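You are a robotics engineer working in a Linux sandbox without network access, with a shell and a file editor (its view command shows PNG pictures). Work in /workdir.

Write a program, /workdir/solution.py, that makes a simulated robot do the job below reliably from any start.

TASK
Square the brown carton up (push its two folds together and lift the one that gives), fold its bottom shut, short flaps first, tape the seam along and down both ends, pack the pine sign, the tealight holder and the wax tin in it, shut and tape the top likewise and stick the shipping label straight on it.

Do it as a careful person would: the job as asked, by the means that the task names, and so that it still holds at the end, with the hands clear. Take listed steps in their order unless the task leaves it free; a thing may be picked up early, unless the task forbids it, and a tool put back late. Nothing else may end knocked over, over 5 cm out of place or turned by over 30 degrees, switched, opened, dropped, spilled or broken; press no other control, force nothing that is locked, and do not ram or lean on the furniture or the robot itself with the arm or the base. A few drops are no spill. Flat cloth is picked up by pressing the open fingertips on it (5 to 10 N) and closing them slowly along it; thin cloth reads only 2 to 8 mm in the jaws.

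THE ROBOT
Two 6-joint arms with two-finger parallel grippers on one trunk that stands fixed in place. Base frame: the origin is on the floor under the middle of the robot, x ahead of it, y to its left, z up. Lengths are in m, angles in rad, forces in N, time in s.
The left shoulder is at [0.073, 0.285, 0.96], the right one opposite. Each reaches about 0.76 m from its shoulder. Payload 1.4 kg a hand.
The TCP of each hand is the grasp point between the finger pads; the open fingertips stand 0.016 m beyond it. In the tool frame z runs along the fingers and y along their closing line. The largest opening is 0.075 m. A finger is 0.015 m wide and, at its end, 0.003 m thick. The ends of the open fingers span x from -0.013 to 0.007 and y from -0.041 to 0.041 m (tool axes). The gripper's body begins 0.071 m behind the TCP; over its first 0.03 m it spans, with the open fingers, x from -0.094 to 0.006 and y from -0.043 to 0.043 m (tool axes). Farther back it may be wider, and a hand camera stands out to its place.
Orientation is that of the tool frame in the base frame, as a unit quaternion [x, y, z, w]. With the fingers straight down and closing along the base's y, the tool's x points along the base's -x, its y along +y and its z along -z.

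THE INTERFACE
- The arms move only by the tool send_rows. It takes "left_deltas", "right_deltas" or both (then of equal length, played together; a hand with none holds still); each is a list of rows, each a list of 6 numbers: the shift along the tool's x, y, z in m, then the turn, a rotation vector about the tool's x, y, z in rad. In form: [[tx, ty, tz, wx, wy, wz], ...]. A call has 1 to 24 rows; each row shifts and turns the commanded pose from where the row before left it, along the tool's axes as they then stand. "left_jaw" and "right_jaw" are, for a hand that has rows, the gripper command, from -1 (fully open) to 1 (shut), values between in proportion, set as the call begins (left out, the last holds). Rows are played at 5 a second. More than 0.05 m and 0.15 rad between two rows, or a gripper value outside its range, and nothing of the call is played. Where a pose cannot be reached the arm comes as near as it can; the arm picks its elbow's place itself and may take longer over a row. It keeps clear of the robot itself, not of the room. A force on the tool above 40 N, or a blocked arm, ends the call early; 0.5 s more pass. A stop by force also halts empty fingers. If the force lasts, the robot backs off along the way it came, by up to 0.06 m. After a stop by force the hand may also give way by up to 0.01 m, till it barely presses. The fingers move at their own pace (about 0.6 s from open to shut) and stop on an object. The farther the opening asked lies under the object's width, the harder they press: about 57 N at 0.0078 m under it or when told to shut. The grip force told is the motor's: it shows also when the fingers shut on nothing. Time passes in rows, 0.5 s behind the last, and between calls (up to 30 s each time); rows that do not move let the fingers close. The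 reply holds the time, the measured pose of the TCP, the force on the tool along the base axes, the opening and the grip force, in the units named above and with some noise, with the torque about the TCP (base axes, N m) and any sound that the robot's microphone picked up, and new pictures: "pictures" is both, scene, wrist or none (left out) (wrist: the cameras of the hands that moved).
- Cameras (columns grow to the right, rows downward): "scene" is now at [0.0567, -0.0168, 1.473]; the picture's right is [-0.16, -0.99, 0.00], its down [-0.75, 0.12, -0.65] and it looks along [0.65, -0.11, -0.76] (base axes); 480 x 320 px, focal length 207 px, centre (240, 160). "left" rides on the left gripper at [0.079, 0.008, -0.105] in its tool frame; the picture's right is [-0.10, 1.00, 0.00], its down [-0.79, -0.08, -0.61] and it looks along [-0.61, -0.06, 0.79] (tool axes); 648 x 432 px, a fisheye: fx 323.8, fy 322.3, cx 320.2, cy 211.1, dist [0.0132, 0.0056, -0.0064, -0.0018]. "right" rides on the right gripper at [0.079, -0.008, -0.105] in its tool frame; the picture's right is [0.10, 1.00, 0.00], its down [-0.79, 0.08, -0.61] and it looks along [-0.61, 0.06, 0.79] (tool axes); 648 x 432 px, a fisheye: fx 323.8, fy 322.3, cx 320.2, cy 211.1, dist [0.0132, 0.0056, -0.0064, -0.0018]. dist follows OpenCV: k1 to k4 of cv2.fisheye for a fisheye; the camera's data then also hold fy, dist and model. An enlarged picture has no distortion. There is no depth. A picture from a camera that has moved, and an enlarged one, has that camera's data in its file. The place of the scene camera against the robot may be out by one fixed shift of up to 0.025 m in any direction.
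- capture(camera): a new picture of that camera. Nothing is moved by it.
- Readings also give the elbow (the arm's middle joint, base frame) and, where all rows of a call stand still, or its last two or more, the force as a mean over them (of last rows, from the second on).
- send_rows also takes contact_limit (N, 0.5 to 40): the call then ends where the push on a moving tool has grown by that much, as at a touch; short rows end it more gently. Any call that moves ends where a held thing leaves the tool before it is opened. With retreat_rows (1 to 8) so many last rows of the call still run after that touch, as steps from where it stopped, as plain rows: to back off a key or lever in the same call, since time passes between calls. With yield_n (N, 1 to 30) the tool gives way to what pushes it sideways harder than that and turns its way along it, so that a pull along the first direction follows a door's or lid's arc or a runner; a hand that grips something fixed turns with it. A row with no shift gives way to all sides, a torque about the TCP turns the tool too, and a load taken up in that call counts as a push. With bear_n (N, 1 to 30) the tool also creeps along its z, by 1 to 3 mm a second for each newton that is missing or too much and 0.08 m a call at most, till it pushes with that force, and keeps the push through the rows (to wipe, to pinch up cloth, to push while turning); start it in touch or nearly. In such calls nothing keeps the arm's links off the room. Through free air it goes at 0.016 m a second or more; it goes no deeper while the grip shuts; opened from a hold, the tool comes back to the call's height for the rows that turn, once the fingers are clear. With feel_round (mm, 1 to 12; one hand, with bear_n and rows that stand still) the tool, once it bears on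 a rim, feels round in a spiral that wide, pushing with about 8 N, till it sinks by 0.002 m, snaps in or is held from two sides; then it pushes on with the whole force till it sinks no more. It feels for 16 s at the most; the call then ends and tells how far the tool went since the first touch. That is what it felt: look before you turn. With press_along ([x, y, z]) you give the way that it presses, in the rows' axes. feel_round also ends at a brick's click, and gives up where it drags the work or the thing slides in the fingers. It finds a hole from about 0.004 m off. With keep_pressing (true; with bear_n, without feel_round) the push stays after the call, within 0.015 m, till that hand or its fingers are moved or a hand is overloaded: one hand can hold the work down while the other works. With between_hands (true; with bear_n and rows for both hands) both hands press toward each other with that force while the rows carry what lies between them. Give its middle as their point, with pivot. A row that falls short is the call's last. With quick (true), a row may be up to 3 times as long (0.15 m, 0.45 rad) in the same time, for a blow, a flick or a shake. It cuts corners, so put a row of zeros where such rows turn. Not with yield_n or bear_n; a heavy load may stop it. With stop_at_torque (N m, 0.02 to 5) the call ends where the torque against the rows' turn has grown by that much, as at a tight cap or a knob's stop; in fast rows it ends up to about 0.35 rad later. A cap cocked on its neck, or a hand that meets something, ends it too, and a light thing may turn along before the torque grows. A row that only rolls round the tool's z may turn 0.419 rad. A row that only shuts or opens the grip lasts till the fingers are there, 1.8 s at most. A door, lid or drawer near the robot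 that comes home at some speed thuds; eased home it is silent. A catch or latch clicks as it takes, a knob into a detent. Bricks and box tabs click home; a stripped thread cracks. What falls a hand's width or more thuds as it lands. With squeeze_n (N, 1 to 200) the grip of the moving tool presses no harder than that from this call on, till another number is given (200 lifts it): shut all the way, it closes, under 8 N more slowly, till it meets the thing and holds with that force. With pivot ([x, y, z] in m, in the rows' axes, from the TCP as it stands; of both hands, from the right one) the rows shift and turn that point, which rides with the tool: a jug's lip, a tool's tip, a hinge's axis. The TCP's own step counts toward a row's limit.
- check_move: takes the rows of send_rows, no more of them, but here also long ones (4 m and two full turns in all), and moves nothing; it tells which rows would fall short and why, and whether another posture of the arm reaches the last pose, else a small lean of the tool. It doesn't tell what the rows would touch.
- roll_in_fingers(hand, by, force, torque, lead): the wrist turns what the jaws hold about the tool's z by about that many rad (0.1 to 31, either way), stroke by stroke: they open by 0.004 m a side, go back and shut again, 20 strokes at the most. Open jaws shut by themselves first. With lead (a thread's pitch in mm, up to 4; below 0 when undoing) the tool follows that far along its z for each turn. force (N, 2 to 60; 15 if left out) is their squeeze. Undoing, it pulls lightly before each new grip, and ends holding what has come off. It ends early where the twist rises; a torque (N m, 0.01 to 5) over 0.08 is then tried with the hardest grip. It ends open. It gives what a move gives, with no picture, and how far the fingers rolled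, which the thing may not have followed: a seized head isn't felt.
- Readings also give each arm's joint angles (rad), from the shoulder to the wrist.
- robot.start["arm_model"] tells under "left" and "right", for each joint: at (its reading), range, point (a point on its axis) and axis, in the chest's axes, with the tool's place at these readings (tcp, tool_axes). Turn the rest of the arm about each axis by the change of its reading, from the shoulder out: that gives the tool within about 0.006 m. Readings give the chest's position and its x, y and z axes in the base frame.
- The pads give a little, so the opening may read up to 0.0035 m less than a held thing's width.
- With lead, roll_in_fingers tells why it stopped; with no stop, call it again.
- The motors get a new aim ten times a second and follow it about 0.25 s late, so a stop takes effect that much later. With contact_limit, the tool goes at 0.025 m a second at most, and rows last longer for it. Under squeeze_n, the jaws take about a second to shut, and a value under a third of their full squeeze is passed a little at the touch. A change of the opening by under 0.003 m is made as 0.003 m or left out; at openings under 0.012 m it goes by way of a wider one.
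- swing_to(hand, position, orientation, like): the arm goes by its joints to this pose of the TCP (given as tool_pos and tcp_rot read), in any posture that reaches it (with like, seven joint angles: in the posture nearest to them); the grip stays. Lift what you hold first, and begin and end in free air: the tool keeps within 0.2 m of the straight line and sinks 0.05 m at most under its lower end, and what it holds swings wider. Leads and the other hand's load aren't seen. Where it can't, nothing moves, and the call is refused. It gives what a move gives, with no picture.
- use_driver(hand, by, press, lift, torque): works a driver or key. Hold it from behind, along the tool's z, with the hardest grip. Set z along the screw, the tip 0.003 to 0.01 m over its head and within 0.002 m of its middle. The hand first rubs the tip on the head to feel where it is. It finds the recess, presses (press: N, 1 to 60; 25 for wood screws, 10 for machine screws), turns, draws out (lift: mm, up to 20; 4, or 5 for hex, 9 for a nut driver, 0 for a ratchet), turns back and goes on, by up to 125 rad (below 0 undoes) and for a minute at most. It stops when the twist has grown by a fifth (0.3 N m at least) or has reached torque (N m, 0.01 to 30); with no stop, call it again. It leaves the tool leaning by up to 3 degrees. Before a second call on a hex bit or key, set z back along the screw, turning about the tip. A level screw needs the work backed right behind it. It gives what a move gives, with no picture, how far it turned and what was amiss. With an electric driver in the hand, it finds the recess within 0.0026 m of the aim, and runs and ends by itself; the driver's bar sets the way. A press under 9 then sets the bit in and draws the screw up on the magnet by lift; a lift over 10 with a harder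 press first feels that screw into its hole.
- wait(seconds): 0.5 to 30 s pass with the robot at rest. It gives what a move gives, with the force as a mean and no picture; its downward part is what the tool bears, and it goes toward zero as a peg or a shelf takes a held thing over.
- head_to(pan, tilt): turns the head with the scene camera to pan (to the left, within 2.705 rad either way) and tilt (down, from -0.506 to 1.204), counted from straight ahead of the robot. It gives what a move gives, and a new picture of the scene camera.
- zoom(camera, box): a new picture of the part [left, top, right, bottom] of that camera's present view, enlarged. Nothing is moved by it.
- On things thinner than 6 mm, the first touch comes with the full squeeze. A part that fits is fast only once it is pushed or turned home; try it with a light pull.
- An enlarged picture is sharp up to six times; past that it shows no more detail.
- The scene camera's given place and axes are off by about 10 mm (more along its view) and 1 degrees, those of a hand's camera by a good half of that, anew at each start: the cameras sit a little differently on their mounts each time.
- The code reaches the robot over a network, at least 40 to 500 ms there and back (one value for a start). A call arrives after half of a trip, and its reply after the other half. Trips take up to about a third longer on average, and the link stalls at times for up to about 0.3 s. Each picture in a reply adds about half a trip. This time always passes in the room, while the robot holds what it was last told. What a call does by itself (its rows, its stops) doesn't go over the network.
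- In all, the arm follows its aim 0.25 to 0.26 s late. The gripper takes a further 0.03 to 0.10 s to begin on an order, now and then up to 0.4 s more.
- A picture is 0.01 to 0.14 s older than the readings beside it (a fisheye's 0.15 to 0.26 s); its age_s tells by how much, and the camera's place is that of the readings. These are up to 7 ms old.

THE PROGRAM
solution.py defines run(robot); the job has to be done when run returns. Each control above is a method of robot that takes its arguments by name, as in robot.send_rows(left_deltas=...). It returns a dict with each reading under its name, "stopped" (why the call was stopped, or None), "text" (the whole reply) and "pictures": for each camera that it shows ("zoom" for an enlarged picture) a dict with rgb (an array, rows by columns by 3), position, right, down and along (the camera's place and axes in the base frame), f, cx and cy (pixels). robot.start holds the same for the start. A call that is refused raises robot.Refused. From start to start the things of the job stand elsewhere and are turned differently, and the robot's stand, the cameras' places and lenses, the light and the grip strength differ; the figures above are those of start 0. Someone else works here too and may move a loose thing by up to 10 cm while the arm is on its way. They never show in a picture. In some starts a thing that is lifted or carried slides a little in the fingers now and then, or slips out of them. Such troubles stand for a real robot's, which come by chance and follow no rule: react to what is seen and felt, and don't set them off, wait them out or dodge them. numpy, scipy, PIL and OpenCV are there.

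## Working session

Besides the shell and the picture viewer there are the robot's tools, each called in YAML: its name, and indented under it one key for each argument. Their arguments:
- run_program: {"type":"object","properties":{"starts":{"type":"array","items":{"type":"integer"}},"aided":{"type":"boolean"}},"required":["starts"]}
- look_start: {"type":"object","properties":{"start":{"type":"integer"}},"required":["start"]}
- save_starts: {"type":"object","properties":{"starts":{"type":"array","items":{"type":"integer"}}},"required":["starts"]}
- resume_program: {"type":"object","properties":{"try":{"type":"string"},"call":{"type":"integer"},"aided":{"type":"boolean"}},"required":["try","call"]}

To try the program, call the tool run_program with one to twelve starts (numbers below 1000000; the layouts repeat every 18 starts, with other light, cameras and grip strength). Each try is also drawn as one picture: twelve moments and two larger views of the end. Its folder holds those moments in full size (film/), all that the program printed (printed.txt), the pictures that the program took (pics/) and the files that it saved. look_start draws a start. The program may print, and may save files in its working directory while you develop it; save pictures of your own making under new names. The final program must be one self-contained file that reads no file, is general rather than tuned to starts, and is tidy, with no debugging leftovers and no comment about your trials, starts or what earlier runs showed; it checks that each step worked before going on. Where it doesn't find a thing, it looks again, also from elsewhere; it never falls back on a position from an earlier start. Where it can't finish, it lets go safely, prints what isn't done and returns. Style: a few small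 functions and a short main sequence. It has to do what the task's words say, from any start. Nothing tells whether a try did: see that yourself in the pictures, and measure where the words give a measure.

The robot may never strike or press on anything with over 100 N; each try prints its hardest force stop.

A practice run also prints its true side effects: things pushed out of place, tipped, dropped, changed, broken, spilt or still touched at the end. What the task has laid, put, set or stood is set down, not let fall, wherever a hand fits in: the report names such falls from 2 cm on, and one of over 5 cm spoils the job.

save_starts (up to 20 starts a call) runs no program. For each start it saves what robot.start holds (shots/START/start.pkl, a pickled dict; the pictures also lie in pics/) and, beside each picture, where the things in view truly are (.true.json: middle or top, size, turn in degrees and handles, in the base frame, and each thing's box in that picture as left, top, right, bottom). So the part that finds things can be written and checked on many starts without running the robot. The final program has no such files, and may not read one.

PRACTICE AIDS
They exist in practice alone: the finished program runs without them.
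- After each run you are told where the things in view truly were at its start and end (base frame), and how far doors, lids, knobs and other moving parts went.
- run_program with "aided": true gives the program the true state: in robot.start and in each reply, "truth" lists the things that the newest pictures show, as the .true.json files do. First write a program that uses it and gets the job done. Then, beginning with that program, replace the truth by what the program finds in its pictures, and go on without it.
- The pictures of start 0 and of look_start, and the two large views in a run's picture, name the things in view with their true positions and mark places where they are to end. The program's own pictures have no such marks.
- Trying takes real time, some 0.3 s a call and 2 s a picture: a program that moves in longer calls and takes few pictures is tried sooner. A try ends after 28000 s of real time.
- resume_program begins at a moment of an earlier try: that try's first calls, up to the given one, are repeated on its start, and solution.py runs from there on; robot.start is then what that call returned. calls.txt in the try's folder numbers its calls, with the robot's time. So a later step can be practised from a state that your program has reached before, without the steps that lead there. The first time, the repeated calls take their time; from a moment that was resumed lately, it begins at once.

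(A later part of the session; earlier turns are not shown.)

```bash
cd /workdir && cat src/c_things.py src/d_eyes.py src/d_find.py src/d_head.py
```

```text
# ---------------------------------------------------------------- the things

LYING, BOTTOM_UP, LYING_TAPED, UPRIGHT = range(4)
NEAR, FAR, LEFT_END, RIGHT_END = range(4)
HALF_LENGTH, HALF_WIDTH, LONG_HINGE, SHORT_HINGE, FLAP = 0.105, 0.075, 0.051, 0.047, 0.075
CARD, FLAT = 0.0035, 2


class Carton(namedtuple('Carton', 'foot yaw turns skew flaps')):
    """foot: the middle of the side it rests on. turns: how often it has been tipped away from the robot.
    skew: the angle between its walls. flaps: how far the four flaps that point up are folded in."""

    @property
    def axes(self):
        return yawed(self.yaw)

    @property
    def across(self):
        return self.axes[:, 0]

    @property
    def along(self):
        return self.axes[:, 1]

    @property
    def middle(self):
        if self.turns == LYING:
            return self.foot + HALF_WIDTH * (sin(self.skew) * UP - cos(self.skew) * self.along) + CARD * UP
        return self.foot + {BOTTOM_UP: LONG_HINGE + FLAP, LYING_TAPED: HALF_WIDTH + CARD, UPRIGHT: 0.054}[self.turns] * UP

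    @property
    def top(self):
        return self.middle + 0.053 * UP

    def fold(self, skew):
        """Where the fold that gives is, with the lying carton opened to skew."""
        return self.foot - (HALF_LENGTH + 0.15 * cos(skew)) * self.along + (0.15 * sin(skew) + CARD) * UP

    def faces(self):
        """Walls and flaps, each as a corner and two sides."""
        axis, along, side = (self.axes @ turn(LEFT, 90 * self.turns)).T
        slant = sin(self.skew) * side - cos(self.skew) * along
        end = sin(self.skew) * along + cos(self.skew) * side
        sign = -1 if self.turns == UPRIGHT else 1
        walls = [(-sign * HALF_WIDTH * slant, 2 * HALF_LENGTH * along, -sign * side, LONG_HINGE),
                 (sign * HALF_WIDTH * slant, 2 * HALF_LENGTH * along, sign * side, LONG_HINGE),
                 (HALF_LENGTH * along, 2 * HALF_WIDTH * slant, end, SHORT_HINGE),
                 (-HALF_LENGTH * along, 2 * HALF_WIDTH * slant, -end, SHORT_HINGE)]
        bottom = self.flaps if self.turns == BOTTOM_UP else [0 if self.turns == LYING else 90] * 4
        top = self.flaps if self.turns == UPRIGHT else [0] * 4
        faces = []
        for (middle, run, out, hinge), *angles in zip(walls, bottom, top):
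            corner = self.middle + middle + 0.003 * out - run / 2
            faces.append((corner - hinge * axis, run, 2 * hinge * axis))
            faces += [(corner + k * hinge * axis + 0.015 * run, 0.97 * run, FLAP * (k * cos(a) * axis - sin(a) * out))
                      for k, a in zip((-1, 1), angles)]
        return np.array(faces)

    def corners(self):
        faces = self.faces()
        return np.vstack([faces[:, 0] + a * faces[:, 1] + b * faces[:, 2] for a in (0, 0.5, 1) for b in (0, 1)])

    def block(self):
        corners = self.corners() @ self.axes
        return Block(self.axes @ (corners.max(0) + corners.min(0)) / 2, self.axes, np.ptp(corners, axis=0) / 2)


ROLLER = 0.012
ROLL = np.array([-0.109, 0.059, 0])
GUN_BALLS = [(x, 0.0335, 0, 0.016) for x in np.linspace(-0.165, -0.282, 5)] + [(-0.025, 0.018, 0, 0.026), (-0.06, 0.03, 0, 0.028)]
GUN_BALLS = np.array(GUN_BALLS + [(*(ROLL + 0.028 * yawed(a)[0]), 0.03) for a in range(0, 360, 60)])


class Gun(namedtuple('Gun', 'roller axes')):
    """The tape gun. Its x runs from the handle to the roller, its y toward the roll's side."""

    def block(self):
        return Block(self.roller + self.axes @ [-0.1415, 0.0505, 0], self.axes, np.array([0.154, 0.063, 0.029]))


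class Hold(namedtuple('Hold', 'at axes')):
    """The gun's roller and axes in the tool's axes."""

    def pose(self, gun, force=ZERO):
        return Pose(gun.roller, gun.axes @ self.axes.T, force, self.at)

    def gun(self, tcp, axes):
        return Gun(tcp + axes @ self.at, axes @ self.axes)

    def load(self):
        held = np.column_stack([self.at + GUN_BALLS[:, :3] @ self.axes.T, GUN_BALLS[:, 3]])
        return held, 4.5, self.at + self.axes @ [-0.125, 0.045, 0]


def handle_hold(side, slant, behind):
    """A hold on the handle, with the hand's camera toward the roller (side -1) or away from it (side 1)."""
    z, y = np.array([cos(slant), 0, -sin(slant)]), side * LEFT
    axes = np.array([np.cross(y, z), y, z])
    return Hold(-axes @ ([-behind, 0.0335, 0] + 0.002 * z), axes)


GOODS = {'pine sign': (0.14, 0.05, 0.019), 'tealight holder': (0.052, 0.052, 0.04), 'wax tin': (0.056, 0.056, 0.028)}
LABEL = (0.114, 0.076, 0.0002)

# ---------------------------------------------------------------- seeing

NO_FACES, NOTHING = np.zeros((0, 3, 3)), np.zeros((0, 2, 3))


def above(values, level, width):
    return 0.5 + 0.5 * np.tanh((values - level) / width)


def sides(faces):
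    """The four sides of each face (corner, side, side), as lines (start, run)."""
    o, u, v = np.moveaxis(faces, 1, 0)
    return np.stack([np.concatenate([o, o + v, o, o + u]), np.concatenate([u, u, v, v])], 1)


def box_faces(block):
    """The top and the four upright faces of a block."""
    a, b, c = (2 * block.axes * block.half).T
    o = block.middle - (a + b + c) / 2
    return np.array([(o + c, a, b), (o, a, c), (o + b, a, c), (o, b, c), (o + a, b, c)])


def ring(middle, axes, radius, count=20):
    """A circle about the axes' z, as lines."""
    angles = np.linspace(0, 360, count + 1)
    points = middle + 1.008 * radius * (np.outer(cos(angles), axes[:, 0]) + np.outer(sin(angles), axes[:, 1]))
    return np.stack([points[:-1], np.diff(points, axis=0)], 1)


class Sketch:
    """Points on the edges and spots on the faces of a shape (faces, lines), as far as an eye sees them."""

    def __init__(self, shape, eye, pitch=0.008):
        faces, self.pitch = shape[0], pitch
        lines = np.concatenate([sides(faces), shape[1]])
        counts = np.maximum(1, norm(lines[:, 1]) // pitch).astype(int)
        self.line = np.repeat(np.arange(len(lines)), counts)
        self.part = np.concatenate([(np.arange(n) + 0.5) / n for n in counts])[:, None]
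        points = self.edges(shape)[0]
        keep = np.flatnonzero(self.in_sight(points, faces, eye))
        keep = keep[np.unique(np.round(unit(points[keep] - eye) / pitch), axis=0, return_index=True)[1]]
        self.line, self.part = self.line[keep], self.part[keep]
        self.points, self.ways = self.edges(shape)
        grid = np.array(list(itertools.product((np.arange(7) + 0.5) / 7, repeat=2)))
        spots = (faces[:, :1] + grid @ faces[:, 1:]).reshape(-1, 3)
        areas = np.abs((np.repeat(np.cross(faces[:, 1], faces[:, 2]), 49, 0) * unit(eye - spots)).sum(1)) / 49
        keep = self.in_sight(spots, faces, eye)
        self.spots, self.areas = spots[keep], areas[keep]

    def edges(self, shape):
        lines = np.concatenate([sides(shape[0]), shape[1]])[self.line]
        return lines[:, 0] + self.part * lines[:, 1], unit(lines[:, 1])

    @staticmethod
    def in_sight(points, faces, eye):
        normals, rays = np.cross(faces[:, 1], faces[:, 2]), eye - points
        t = ((faces[:, 0] * normals).sum(1) - points @ normals.T) / (rays @ normals.T + 1e-15)
        hits = points[:, None] + t[..., None] * rays[:, None] - faces[:, 0]
        uv = np.einsum('pfi,fij->pfj', hits, np.linalg.pinv(faces[:, 1:]))
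        return ~((t > 0.002) & (uv > 0).all(2) & (uv < 1).all(2)).any(1)


class View:
    """A picture of the head camera: where its pixels look, which colours and which edges they show."""

    def __init__(self, picture, mount=np.zeros(6), whole=None, hidden=()):
        self.picture, self.focal = picture, picture['f']
        self.centre = np.array([picture['cx'], picture['cy']]) - 0.5
        self.remount(mount)
        logs = np.log(cv2.GaussianBlur(picture['rgb'].astype(np.float32), (0, 0), 1.0) + 4)
        self.tone = np.array([logs.mean(2), logs[..., 0] - logs[..., 1], logs[..., 1] - logs[..., 2]])
        self.wood = self.wood_tone() if whole is None else whole.wood + self.tone_against(whole)
        self.open = np.ones(logs.shape[:2], np.float32)
        if whole:
            self.open[max(0, int(self.project(PLATE_EDGE + 0.008 * AHEAD)[1])):] = 0
        for ball in hidden:
            radius = self.focal * (ball[3] + 0.004) / max(0.1, (ball[:3] - self.eye) @ self.axes[:, 2])
            cv2.circle(self.open, tuple(np.clip(self.project(ball[:3]), -9999, 9999).astype(int).tolist()), int(radius), 0, -1)
        down_slope, right_slope = np.gradient(self.tone * np.float32([1, 2, 1.5])[:, None, None], axis=(1, 2))
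        xx, xy, yy = (right_slope ** 2).sum(0), (right_slope * down_slope).sum(0), (down_slope ** 2).sum(0)
        self.slopes = np.sqrt([np.abs(xx * float(sin(a) ** 2) - xy * float(sin(2 * a)) + yy * float(cos(a) ** 2)) for a in range(0, 180, 15)])
        edges = self.slopes / (self.slopes + 0.03)
        edges -= np.roll(edges, 6, 0)
        self.edges = {blur: np.array([(cv2.GaussianBlur(cv2.dilate(e, np.ones((blur, blur))), (0, 0), 0.4 * blur + 0.4) - 0.06) * self.open
                                      for e in edges]) for blur in (1, 5)}

    def remount(self, mount):
        """mount: how the camera really sits against what it tells, as a shift and a turn."""
        self.eye = self.picture['position'] + mount[:3]
        self.axes = Rot.from_rotvec(mount[3:]).as_matrix() @ np.column_stack([self.picture[k] for k in ('right', 'down', 'along')])

    def wood_tone(self):
        table = np.array(list(itertools.product(np.arange(0.36, 0.66, 0.01), np.arange(-0.75, 0.55, 0.01), [TABLE])))
        tones = self.tones(table)
        return np.median(tones[(tones[:, 1] > 0.12) & (tones[:, 2] > 0.22)], 0)

    def tones(self, points):
        return np.column_stack([self.sample(tone, self.project(points)) for tone in self.tone])

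    def tone_against(self, whole):
        """By how much this picture is lighter and tinted, where it shows the same as the first one."""
        points = self.at_height(np.array(list(itertools.product(range(8, 480, 16), range(8, 320, 16)))), TABLE)
        changes = self.tones(points) - whole.tones(points)
        changes = changes[(np.abs(changes[:, 1:]).max(1) < 0.08) & (np.abs(whole.tones(points)[:, 0] - whole.wood[0]) < 0.6)]
        return np.median(changes, 0) if len(changes) > 20 else ZERO

    def colour(self, name):
        """How surely (0 to 1) each pixel has that colour; colours are told against the table's wood."""
        light, red, yellow = self.tone - self.wood[:, None, None]
        grey = above(-red, 0.1, 0.03) * above(-yellow, 0.14, 0.03) * above(red, -0.36, 0.03)
        return {'card': lambda: above(cv2.GaussianBlur(yellow - 1.5 * red, (0, 0), 1.5), 0, 0.03) * above(yellow, -0.1, 0.03) * above(red, -0.15, 0.03),
                'wood': lambda: above(-np.abs(yellow - 2.1 * red), -0.2, 0.04) * above(yellow, -0.12, 0.03) * above(light, -0.7, 0.1),
                'grey': lambda: grey,
                'black': lambda: grey * above(-light, -0.1, 0.1),
                'white': lambda: grey * above(light, 0.45, 0.1),
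                'maroon': lambda: above(red, 0.1, 0.03) * above(-yellow, 0.15, 0.02) * above(-red, -0.4, 0.03),
                'red': lambda: above(red - 0.5 * yellow, 0.45, 0.04) * above(-yellow, 0.1, 0.04),
                'walnut': lambda: above(red, 0.12, 0.03) * above(yellow, -0.14, 0.02),
                'green': lambda: above(-red, 0.38, 0.03)}[name]().astype(np.float32)

    def project(self, points):
        d = (points - self.eye) @ self.axes
        return self.centre + self.focal * d[..., :2] / np.maximum(d[..., 2:], 0.05)

    def at_height(self, pixels, z):
        rays = ((pixels - self.centre) / self.focal) @ self.axes[:, :2].T + self.axes[:, 2]
        return self.eye + rays * (z - self.eye[2]) / np.minimum(rays[..., 2:], -0.01)

    @staticmethod
    def sample(image, pixels, layer=None):
        u, v = np.moveaxis(pixels, -1, 0).astype(np.float32)
        if layer is not None:
            height = image.shape[1]
            image, v = image.reshape(-1, image.shape[2]), np.where((v >= 0) & (v <= height - 1), v + height * layer, -9).astype(np.float32)
        shape = (-1, u.shape[-1])
        return cv2.remap(image, u.reshape(shape), v.reshape(shape), cv2.INTER_LINEAR).reshape(u.shape) if u.size else u

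    def directed(self, points, ways):
        pixels = self.project(points)
        way = self.project(points + 0.002 * ways) - pixels
        return pixels, way, np.round(np.arctan2(way[..., 1], way[..., 0]) * 12 / np.pi).astype(int) % 12

    def match(self, sketch, paint, blur, pivot=ZERO, moves=np.zeros((1, 3))):
        """How well a sketch fits the edges and the paint, for each of the moves (x, y, yaw about pivot)."""
        turns = Rot.from_euler('z', -moves[:, 2:], degrees=True).as_matrix()
        shifts = (pivot + moves * [1, 1, 0])[:, None]
        pixels, _, layer = self.directed((sketch.points - pivot) @ turns + shifts, sketch.ways @ turns)
        spots = self.sample(paint, self.project((sketch.spots - pivot) @ turns + shifts))
        return sketch.pitch * self.sample(self.edges[blur], pixels, layer).sum(1) + 25 * spots @ sketch.areas

    def paint(self, name):
        return (self.colour(name) - 0.5) * self.open

    def search(self, shape, x, paint, reach, swing, step=0.008, swing_step=5):
        """The best of the shape's placings x = (x, y, yaw, ...) on a grid, and its score."""
        shifts, yaws = np.arange(-(reach // step), reach // step + 1) * step, np.arange(-(swing // swing_step), swing // swing_step + 1) * swing_step
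        moves = np.array(list(itertools.product(shifts, shifts, yaws)))
        scores = self.match(Sketch(shape(x), self.eye, 0.012), paint, 5, on_table(x), moves)
        return np.concatenate([x[:3] + moves[scores.argmax()], x[3:]]), scores.max()

    def sightings(self, shape, reach, pitch=0.006):
        """Look across the shape's edges for the picture's; gives a function for how far a shape's edges miss those."""
        sketch = Sketch(shape, self.eye, pitch)
        pixels, way, layer = self.directed(sketch.points, sketch.ways)
        across, offsets = unit(way + 1e-9) @ [[0, 1], [-1, 0]], np.arange(-reach, reach + 0.1, 0.25)
        found = self.sample(self.edges[1], pixels[:, None] + offsets[:, None] * across[:, None], layer[:, None])
        nearest = (found * np.exp(-0.7 * (offsets / reach) ** 2)).argmax(1)
        seen = pixels + offsets[nearest, None] * across
        weight = np.clip(found[np.arange(len(found)), nearest], 0, 0.4) * (norm(way) * norm(sketch.points - self.eye) > 0.0005 * self.focal)
        return lambda shape: 2 * weight * ((self.project(sketch.edges(shape)[0]) - seen) * across).sum(1)

    def refine(self, shape, x, spread, reaches=(6, 3, 2)):
        """Fit the numbers x of a shape to the picture's edges; spread tells how far each may be off."""
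        guess, spread = np.array(x, float), np.array(spread, float)
        x = np.zeros(len(guess))
        for reach in reaches:
            miss = self.sightings(shape(guess + x * spread), reach)
< truncated lines 282-292 >
...f.colour(colour), spots) @ areas / (areas.sum() + 1e-9))

    def merit(self, shape, colour):
        shown, edges, coloured = self.quality(shape, colour)
        return min(shown, 0.4) * edges * (0.2 + coloured)

    def peak(self, colour, z, size, near, within):
        """Where, at height z, a patch of that size shows most of a colour."""
        xs, ys = (near[k] + np.arange(-within[k], within[k], 0.004) for k in (0, 1))
        grid = np.stack(np.broadcast_arrays(xs[:, None], ys, z), -1)
        amount = self.sample(self.colour(colour) * self.open, self.project(grid))
        return grid.reshape(-1, 3)[cv2.GaussianBlur(amount, (0, 0), size / 0.012, borderType=cv2.BORDER_CONSTANT).argmax()]


def adjust(misses, x):
    """Robust Gauss-Newton steps; x is scaled so that it is expected to be about 0 +- 1."""
    for _ in range(2):
        now = misses(x)
        slope = np.column_stack([(misses(x + 0.01 * e) - now) / 0.01 for e in np.eye(len(x))])
        step = np.zeros(len(x))
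        for _ in range(6):
            weighted = slope.T / (1 + ((now + slope @ step) / 0.6) ** 2)
            step = np.linalg.solve(weighted @ slope + np.eye(len(x)), -weighted @ now - x)
        x = x + step
    return x


# ---------------------------------------------------------------- finding the things

BLACK_BOARD, RED_BOARD = (0.33, 0.28, 0.015), (0.2, 0.26, 0.015)
LABEL_HEIGHT = BOARD + 0.075
PLATE_EDGE = np.array([0.156, -0.25, 0.893])
COLOURS = {'pine sign': 'wood', 'tealight holder': 'walnut', 'wax tin': 'green'}
MOUNT_SPREAD = 0.01


def standing(x, size, foot):
    return Block(np.array([x[0], x[1], foot + size[2] / 2]), yawed(x[2]), np.array(size) / 2)


def slab(size, foot):
    """The shape, by (x, y, yaw), of a block that stands at height foot."""
    return lambda x: (box_faces(standing(x, size, foot)), NOTHING)


def square(middle, axes, side):
    return np.array([(middle - axes @ [side / 2, side / 2, 0], side * axes[:, 0], side * axes[:, 1])])


def good_shape(name, foot):
    def shape(x):
        block = standing(x, GOODS[name], foot)
        top = block.middle + block.half[2] * UP
        if name == 'wax tin':
            return square(top, block.axes, 0.032), ring(top, block.axes, 0.028)
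        return box_faces(block), ring(top, block.axes, 0.0204) if name == 'tealight holder' else NOTHING
    return shape


def gun_shape(gun):
    def top(point, z):
        return gun.roller + gun.axes @ (point + z * UP)

    handle = box_faces(Block(top(np.array([-0.231, 0.033, 0]), 0), gun.axes, np.array([0.064, 0.01, 0.018])))
    rings = [ring(top(point, z), gun.axes, radius)
             for point, z, radius in ((ROLL, 0.026, 0.053), (ROLL, 0.026, 0.0375), (ROLL, 0.029, 0.0145), (ZERO, 0.0275, ROLLER))]
    return np.vstack([handle, square(top(ROLL, 0.026), gun.axes, 0.04)]), np.vstack(rings)


def lying_gun(x):
    """The gun on its board, by (x, y, yaw) of its roll."""
    return Gun(np.array([x[0], x[1], BOARD + 0.029]) - yawed(x[2]) @ ROLL, yawed(x[2]))


def leaflet(x):
    axes = yawed(x[2]) @ turn(LEFT, 35)
    return Block(on_table(x) + axes @ [0.1, 0, 0.156], axes, np.array([0.1, 0.214, 0.15]))


def leaflet_shape(x):
    return NO_FACES, sides(box_faces(leaflet(x))[3:4])


def plate_shape(x):
    return NO_FACES, np.array([(PLATE_EDGE, 0.35 * LEFT)])


def carton_of(box, x):
    return box._replace(foot=on_table(x), yaw=x[2], skew=x[3], flaps=tuple(x[4:]))


def carton_shape(box):
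    """The carton's shape by (x, y, yaw, skew, four flaps)."""
    return lambda x: (carton_of(box, x).faces(), NOTHING)


def carton_numbers(box):
    return np.array([*box.foot[:2], box.yaw, box.skew, *box.flaps])


def fit(view, shape, colour, guess, reach, swing):
    """(x, y, yaw) of a thing of a known shape and colour."""
    paint = view.paint(colour)
    x = view.search(shape, np.array(guess, float), paint, reach, swing, max(0.004, reach / 8))[0]
    x = view.search(shape, x, paint, max(0.006, reach / 8), min(swing, 4), 0.003, 2)[0]
    return view.refine(shape, x, [0.01, 0.01, 3])


def fit_carton(view, box, reach=0.024, swing=10):
    """The carton near a guess."""
    shape, paint = carton_shape(box), view.paint('card')

    def varied(x, index, values):
        return [np.concatenate([x[:index], [value], x[index + 1:]]) for value in values]

    x = view.search(shape, carton_numbers(box), paint, reach, swing, 0.008 if reach < 0.05 else 0.012)[0]
    if box.turns == LYING:
        tries = varied(x, 3, [skew for skew in (FLAT, 13, 22, 32, 43, 54, 65, 75, 83, 90, 98, 108) if abs(skew - box.skew) < 25])
        x = max((view.search(shape, t, paint, 0.016, 0) for t in tries), key=lambda found: found[1])[0]
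    elif box.turns != LYING_TAPED:
        for index in range(4, 8):
            tries = varied(x, index, (-12, 0, 12, 25, 40, 55, 70, 80, 90, 100, 112))
            x = max(tries, key=lambda t: view.match(Sketch(shape(t), view.eye, 0.012), paint, 5)[0])
    x = view.search(shape, x, paint, 0.008, 4, 0.004, 2)[0]
    loose = [box.turns in (LYING, BOTTOM_UP) and x[3] > FLAT] + [box.turns in (BOTTOM_UP, UPRIGHT)] * 4
    spread = [0.01, 0.01, 3, *np.where(loose, 4, 1e-3)]
    x = view.refine(shape, x, spread)
    if box.turns == LYING and x[3] > 50:
        tries = [t + np.pad(0.15 * (cos(t[3]) - cos(x[3])) * yawed(x[2])[:2, 1], (0, 6)) for t in varied(x, 3, np.add.outer([x[3], 180 - x[3]], np.arange(-9, 10, 1.5)).flat)]
        x = view.refine(shape, max(tries, key=lambda t: view.match(Sketch(shape(t), view.eye), paint, 1)[0]), spread, (2,))
    return carton_of(box, x)


def fit_held_gun(view, gun, grip):
    """The gun near a guess, which is off mainly by a turn about the grip."""
    def turned(x):
        spin = Rot.from_rotvec(x[3:]).as_matrix()
        return Gun(grip + x[:3] + spin @ (gun.roller - grip), spin @ gun.axes)

    def shape(x):
        return gun_shape(turned(x))

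    paint, swings = view.paint('red'), np.arange(-0.2, 0.21, 0.05)
    tries = [np.concatenate([ZERO, gun.axes @ [0, a, b]]) for a in swings for b in swings[2:-2]]
    x = max(tries, key=lambda x: view.match(Sketch(shape(x), view.eye), paint, 5)[0])
    return turned(view.refine(shape, x, [0.003, 0.003, 0.003, 0.05, 0.05, 0.05]))


def fingertip(view, tip, way):
    """Where the shut fingers end in a picture: at the last grey along their way."""
    pixel, ahead = view.project(tip), unit(view.project(tip + 0.01 * way) - view.project(tip))
    scale = view.focal / norm(tip - view.eye)
    grey = np.argwhere(cv2.morphologyEx((view.colour('grey') > 0.5).astype(np.uint8), cv2.MORPH_OPEN, np.ones((3, 3))))[:, ::-1]
    grey = grey[norm(grey - pixel) < 0.04 * scale]
    if len(grey) < 30:
        return None
    reach = (grey - pixel) @ ahead
    return grey[reach > reach.max() - 0.002 * scale].mean(0) if reach.max() < 0.032 * scale else None


def plate_offset(view):
    """How far ahead of its place the edge of the robot's own plate seems to lie."""
    offsets = np.arange(-0.05, 0.05, 0.001)
    grid = PLATE_EDGE + offsets[:, None, None] * AHEAD + np.linspace(0, 0.35, 30)[:, None] * LEFT
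    return offsets[np.cumsum(view.sample(view.colour('grey'), view.project(grid)).mean(1) - 0.6).argmax()]


def table_edge(view, middle):
    xs = np.arange(0.19, 0.5, 0.004)
    grid = on_table([0, middle[1]]) + xs[:, None, None] * AHEAD + np.linspace(-0.2, 0.2, 30)[:, None] * LEFT
    return xs[np.cumsum(view.sample(view.colour('wood'), view.project(grid)).mean(1) - 0.7).argmin()]


def calibrate(sights, mount):
    """The camera's mount that fits best to things of known size and height; a sight is (view, shape, (x, y, yaw))."""
    numbers = np.concatenate([mount / MOUNT_SPREAD, np.zeros(3 * len(sights))])

    def shapes(numbers):
        for (view, shape, x), change in zip(sights, numbers[6:].reshape(-1, 3)):
            view.remount(numbers[:6] * MOUNT_SPREAD)
            yield view, shape(x + change * [0.05, 0.05, 5])

    for reach in (6, 5, 4, 3, 2, 2):
        misses = [view.sightings(shape, reach, 0.008) for view, shape in shapes(numbers)]
        numbers = adjust(lambda numbers: np.concatenate([miss(shape) for miss, (_, shape) in zip(misses, shapes(numbers))]), numbers)
    return numbers[:6] * MOUNT_SPREAD


class Eyes:
    """The head camera, and what is known of the things on the table."""

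    def __init__(self, robot, arms):
        self.robot, self.arms, self.things = robot, arms, arms.things
        self.mount, self.whole, self.box, self.site, self.table_edge = np.zeros(6), None, None, None, None
        self.lying_gun, self.may_have_turns = None, {LYING}

    def hidden(self, with_load=True):
        return np.vstack([self.arms.body(hand)[:None if with_load else BODY_BALLS] for hand in SIDE])

    def overview(self):
        self.whole = View(self.robot.head_to(pan=0, tilt=1.0)['pictures']['scene'], self.mount, None, self.hidden())
        return self.whole

    def look(self, point, size, with_load=True):
        """An enlarged picture that reaches size up and down from a point."""
        half = min(160, size * self.whole.focal / ((point - self.whole.eye) @ self.whole.axes[:, 2])) * np.array([1.5, 1])
        middle = np.clip(self.whole.project(point), half, [480, 320] - half)
        reply = self.robot.zoom(camera='scene', box=[int(v) for v in (*(middle - half), *(middle + half))])
        return View(reply['pictures']['zoom'], self.mount, self.whole, self.hidden(with_load))

    def board(self, name, size, colour, near, swing):
        middle = self.whole.peak(colour, BOARD, 0.22, near, (0.28, 0.32))
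        view, shape = self.look(middle, 0.24), slab(size, TABLE)
        x = fit(view, shape, colour, [*middle[:2], 0], 0.08, swing)
        expect(view.quality(shape(x), colour)[1] > 0.08, f'the {name} is not found')
        self.things[name] = standing(x, size, TABLE)
        return view, shape, x

    def take_stock(self):
        """Find everything anew; gives the sights that the camera can be checked by."""
        self.overview()
        sights = [self.board('black board', BLACK_BOARD, 'black', (0.5, 0.38), 30),
                  self.board('red board', RED_BOARD, 'maroon', (0.45, -0.4), 90),
                  self.find_carton(self.whole.peak('card', TABLE + 0.03, 0.25, (0.42, 0), (0.25, 0.4)))]
        middle, board = self.box.middle, self.things['black board']
        self.things['feeder'] = Block(board.middle + board.axes @ [0.083, 0.072, 0.045], board.axes, np.array([0.069, 0.06, 0.0375]))
        self.things['leaflet'] = leaflet(fit(self.whole, leaflet_shape, 'grey', [middle[0] + 0.2, middle[1], 0], 0.13, 5))
        self.table_edge = table_edge(self.whole, middle)
        return sights

    def survey(self):
        """Find the things, and how the camera sits: by the things' sizes, the robot's own plate and its fingertips."""
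        self.mount[0] -= plate_offset(self.overview())
        self.mount = calibrate(self.take_stock() + [(self.whole, plate_shape, ZERO)], self.mount)
        self.whole.remount(self.mount)
        self.gun()
        self.mount[:2] += self.fingertip_offset()[:2] * [0.5, 1]
        self.arms.park()
        self.take_stock()

    def fingertip_offset(self):
        middle, offsets = np.array([np.clip(self.box.foot[0] - 0.03, 0.33, 0.44), self.box.middle[1], TABLE + 0.1]), []

        def pose(hand, tilt, toward):
            return Pose(middle + 0.04 * SIDE[hand] * LEFT, leaning(hand, self.box._replace(yaw=0), tilt, toward, 180))

        self.arms.travel(opening=0, **{hand: pose(hand, *best(lambda *style: min(0.03, self.arms.room(**{hand: [pose(hand, *style)]})),
                                                               (25, 33, 41), (45, 60, 75))) for hand in SIDE})
        self.arms.grip(left=0, right=0)
        view = self.look(middle, 0.09)
        for hand in SIDE:
            tip = self.arms.where(hand)
            pixel = fingertip(view, tip, self.arms.reading(hand)[1][:, 2])
            offsets += [] if pixel is None else [tip - view.at_height(pixel, tip[2])]
        return np.mean(offsets or [ZERO], 0)

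    def foresee(self, **changes):
        self.box = self.box._replace(**changes)
        self.things['carton'] = self.box.block()

    def shows_carton(self, view, box):
        shown, edges, colour = view.quality((box.faces(), NOTHING), 'card')
        return shown > 0.25 and edges > 0.13 and colour > 0.25

    def carton(self, **changes):
        """The carton, looked for where it should be after the given changes, and then around there."""
        self.foresee(**changes)
        view = self.look(self.box.block().middle, 0.19)
        box = fit_carton(view, self.box)
        if self.shows_carton(view, box):
            self.foresee(**box._asdict())
        else:
            self.find_carton(self.box.middle)
        self.may_have_turns = {self.box.turns}
        return self.box

    def find_carton(self, middle):
        """Look for the carton in a wide picture, in each of the ways that it may lie."""
        view, found = self.look(middle, 0.27), []
        for turns in self.may_have_turns:
            for skew in (FLAT, 32, 54, 83) if turns == LYING else (90,):
                guess = Carton(on_table(middle), 0, turns, skew, self.box.flaps if self.box and self.box.turns == turns else (0,) * 4)
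                found.append(fit_carton(view, guess._replace(foot=2 * guess.foot - on_table(guess.middle)), 0.11, 40))
        box = max(found, key=lambda box: view.merit((box.faces(), NOTHING), 'card'))
        expect(self.shows_carton(view, box), 'the carton is not found')
        self.box = box
        self.foresee()
        return view, lambda x: (box._replace(foot=on_table(x), yaw=x[2], skew=FLAT).faces(), NOTHING), carton_numbers(box)[:3]

    def foresee_gun(self, gun):
        self.lying_gun, self.things['gun'] = gun, gun.block()

    def gun(self):
        """The lying gun, looked for where it should be and by its red hub."""
        def shape(x):
            return gun_shape(lying_gun(x))

        board = self.things['black board'].middle
        view = self.look(board, 0.22)
        found = [fit(view, shape, 'red', [*view.peak('red', BOARD + 0.055, 0.075, board, (0.28, 0.28))[:2], 0], 0.009, 180)]
        if self.lying_gun:
            roll = self.lying_gun.roller + self.lying_gun.axes @ ROLL
            known = np.array([*roll[:2], yaw_of(self.lying_gun.axes[:, 0])])
            found += [known, fit(view, shape, 'red', known, 0.012, 5)]
        x = max(found, key=lambda x: view.merit(shape(x), 'red'))
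        expect(view.quality(shape(x), 'red')[1] > 0.14, 'the tape gun is not found')
        self.foresee_gun(lying_gun(x))
        return self.lying_gun

    def held_gun(self, guess):
        view = self.look(guess.roller + guess.axes @ [-0.1, 0.03, 0], 0.14, with_load=False)
        gun = fit_held_gun(view, guess, self.arms.where('left', ZERO))
        expect(view.quality(gun_shape(gun), 'red')[1] > 0.1, 'the tape gun is not seen in the hand')
        return gun
```

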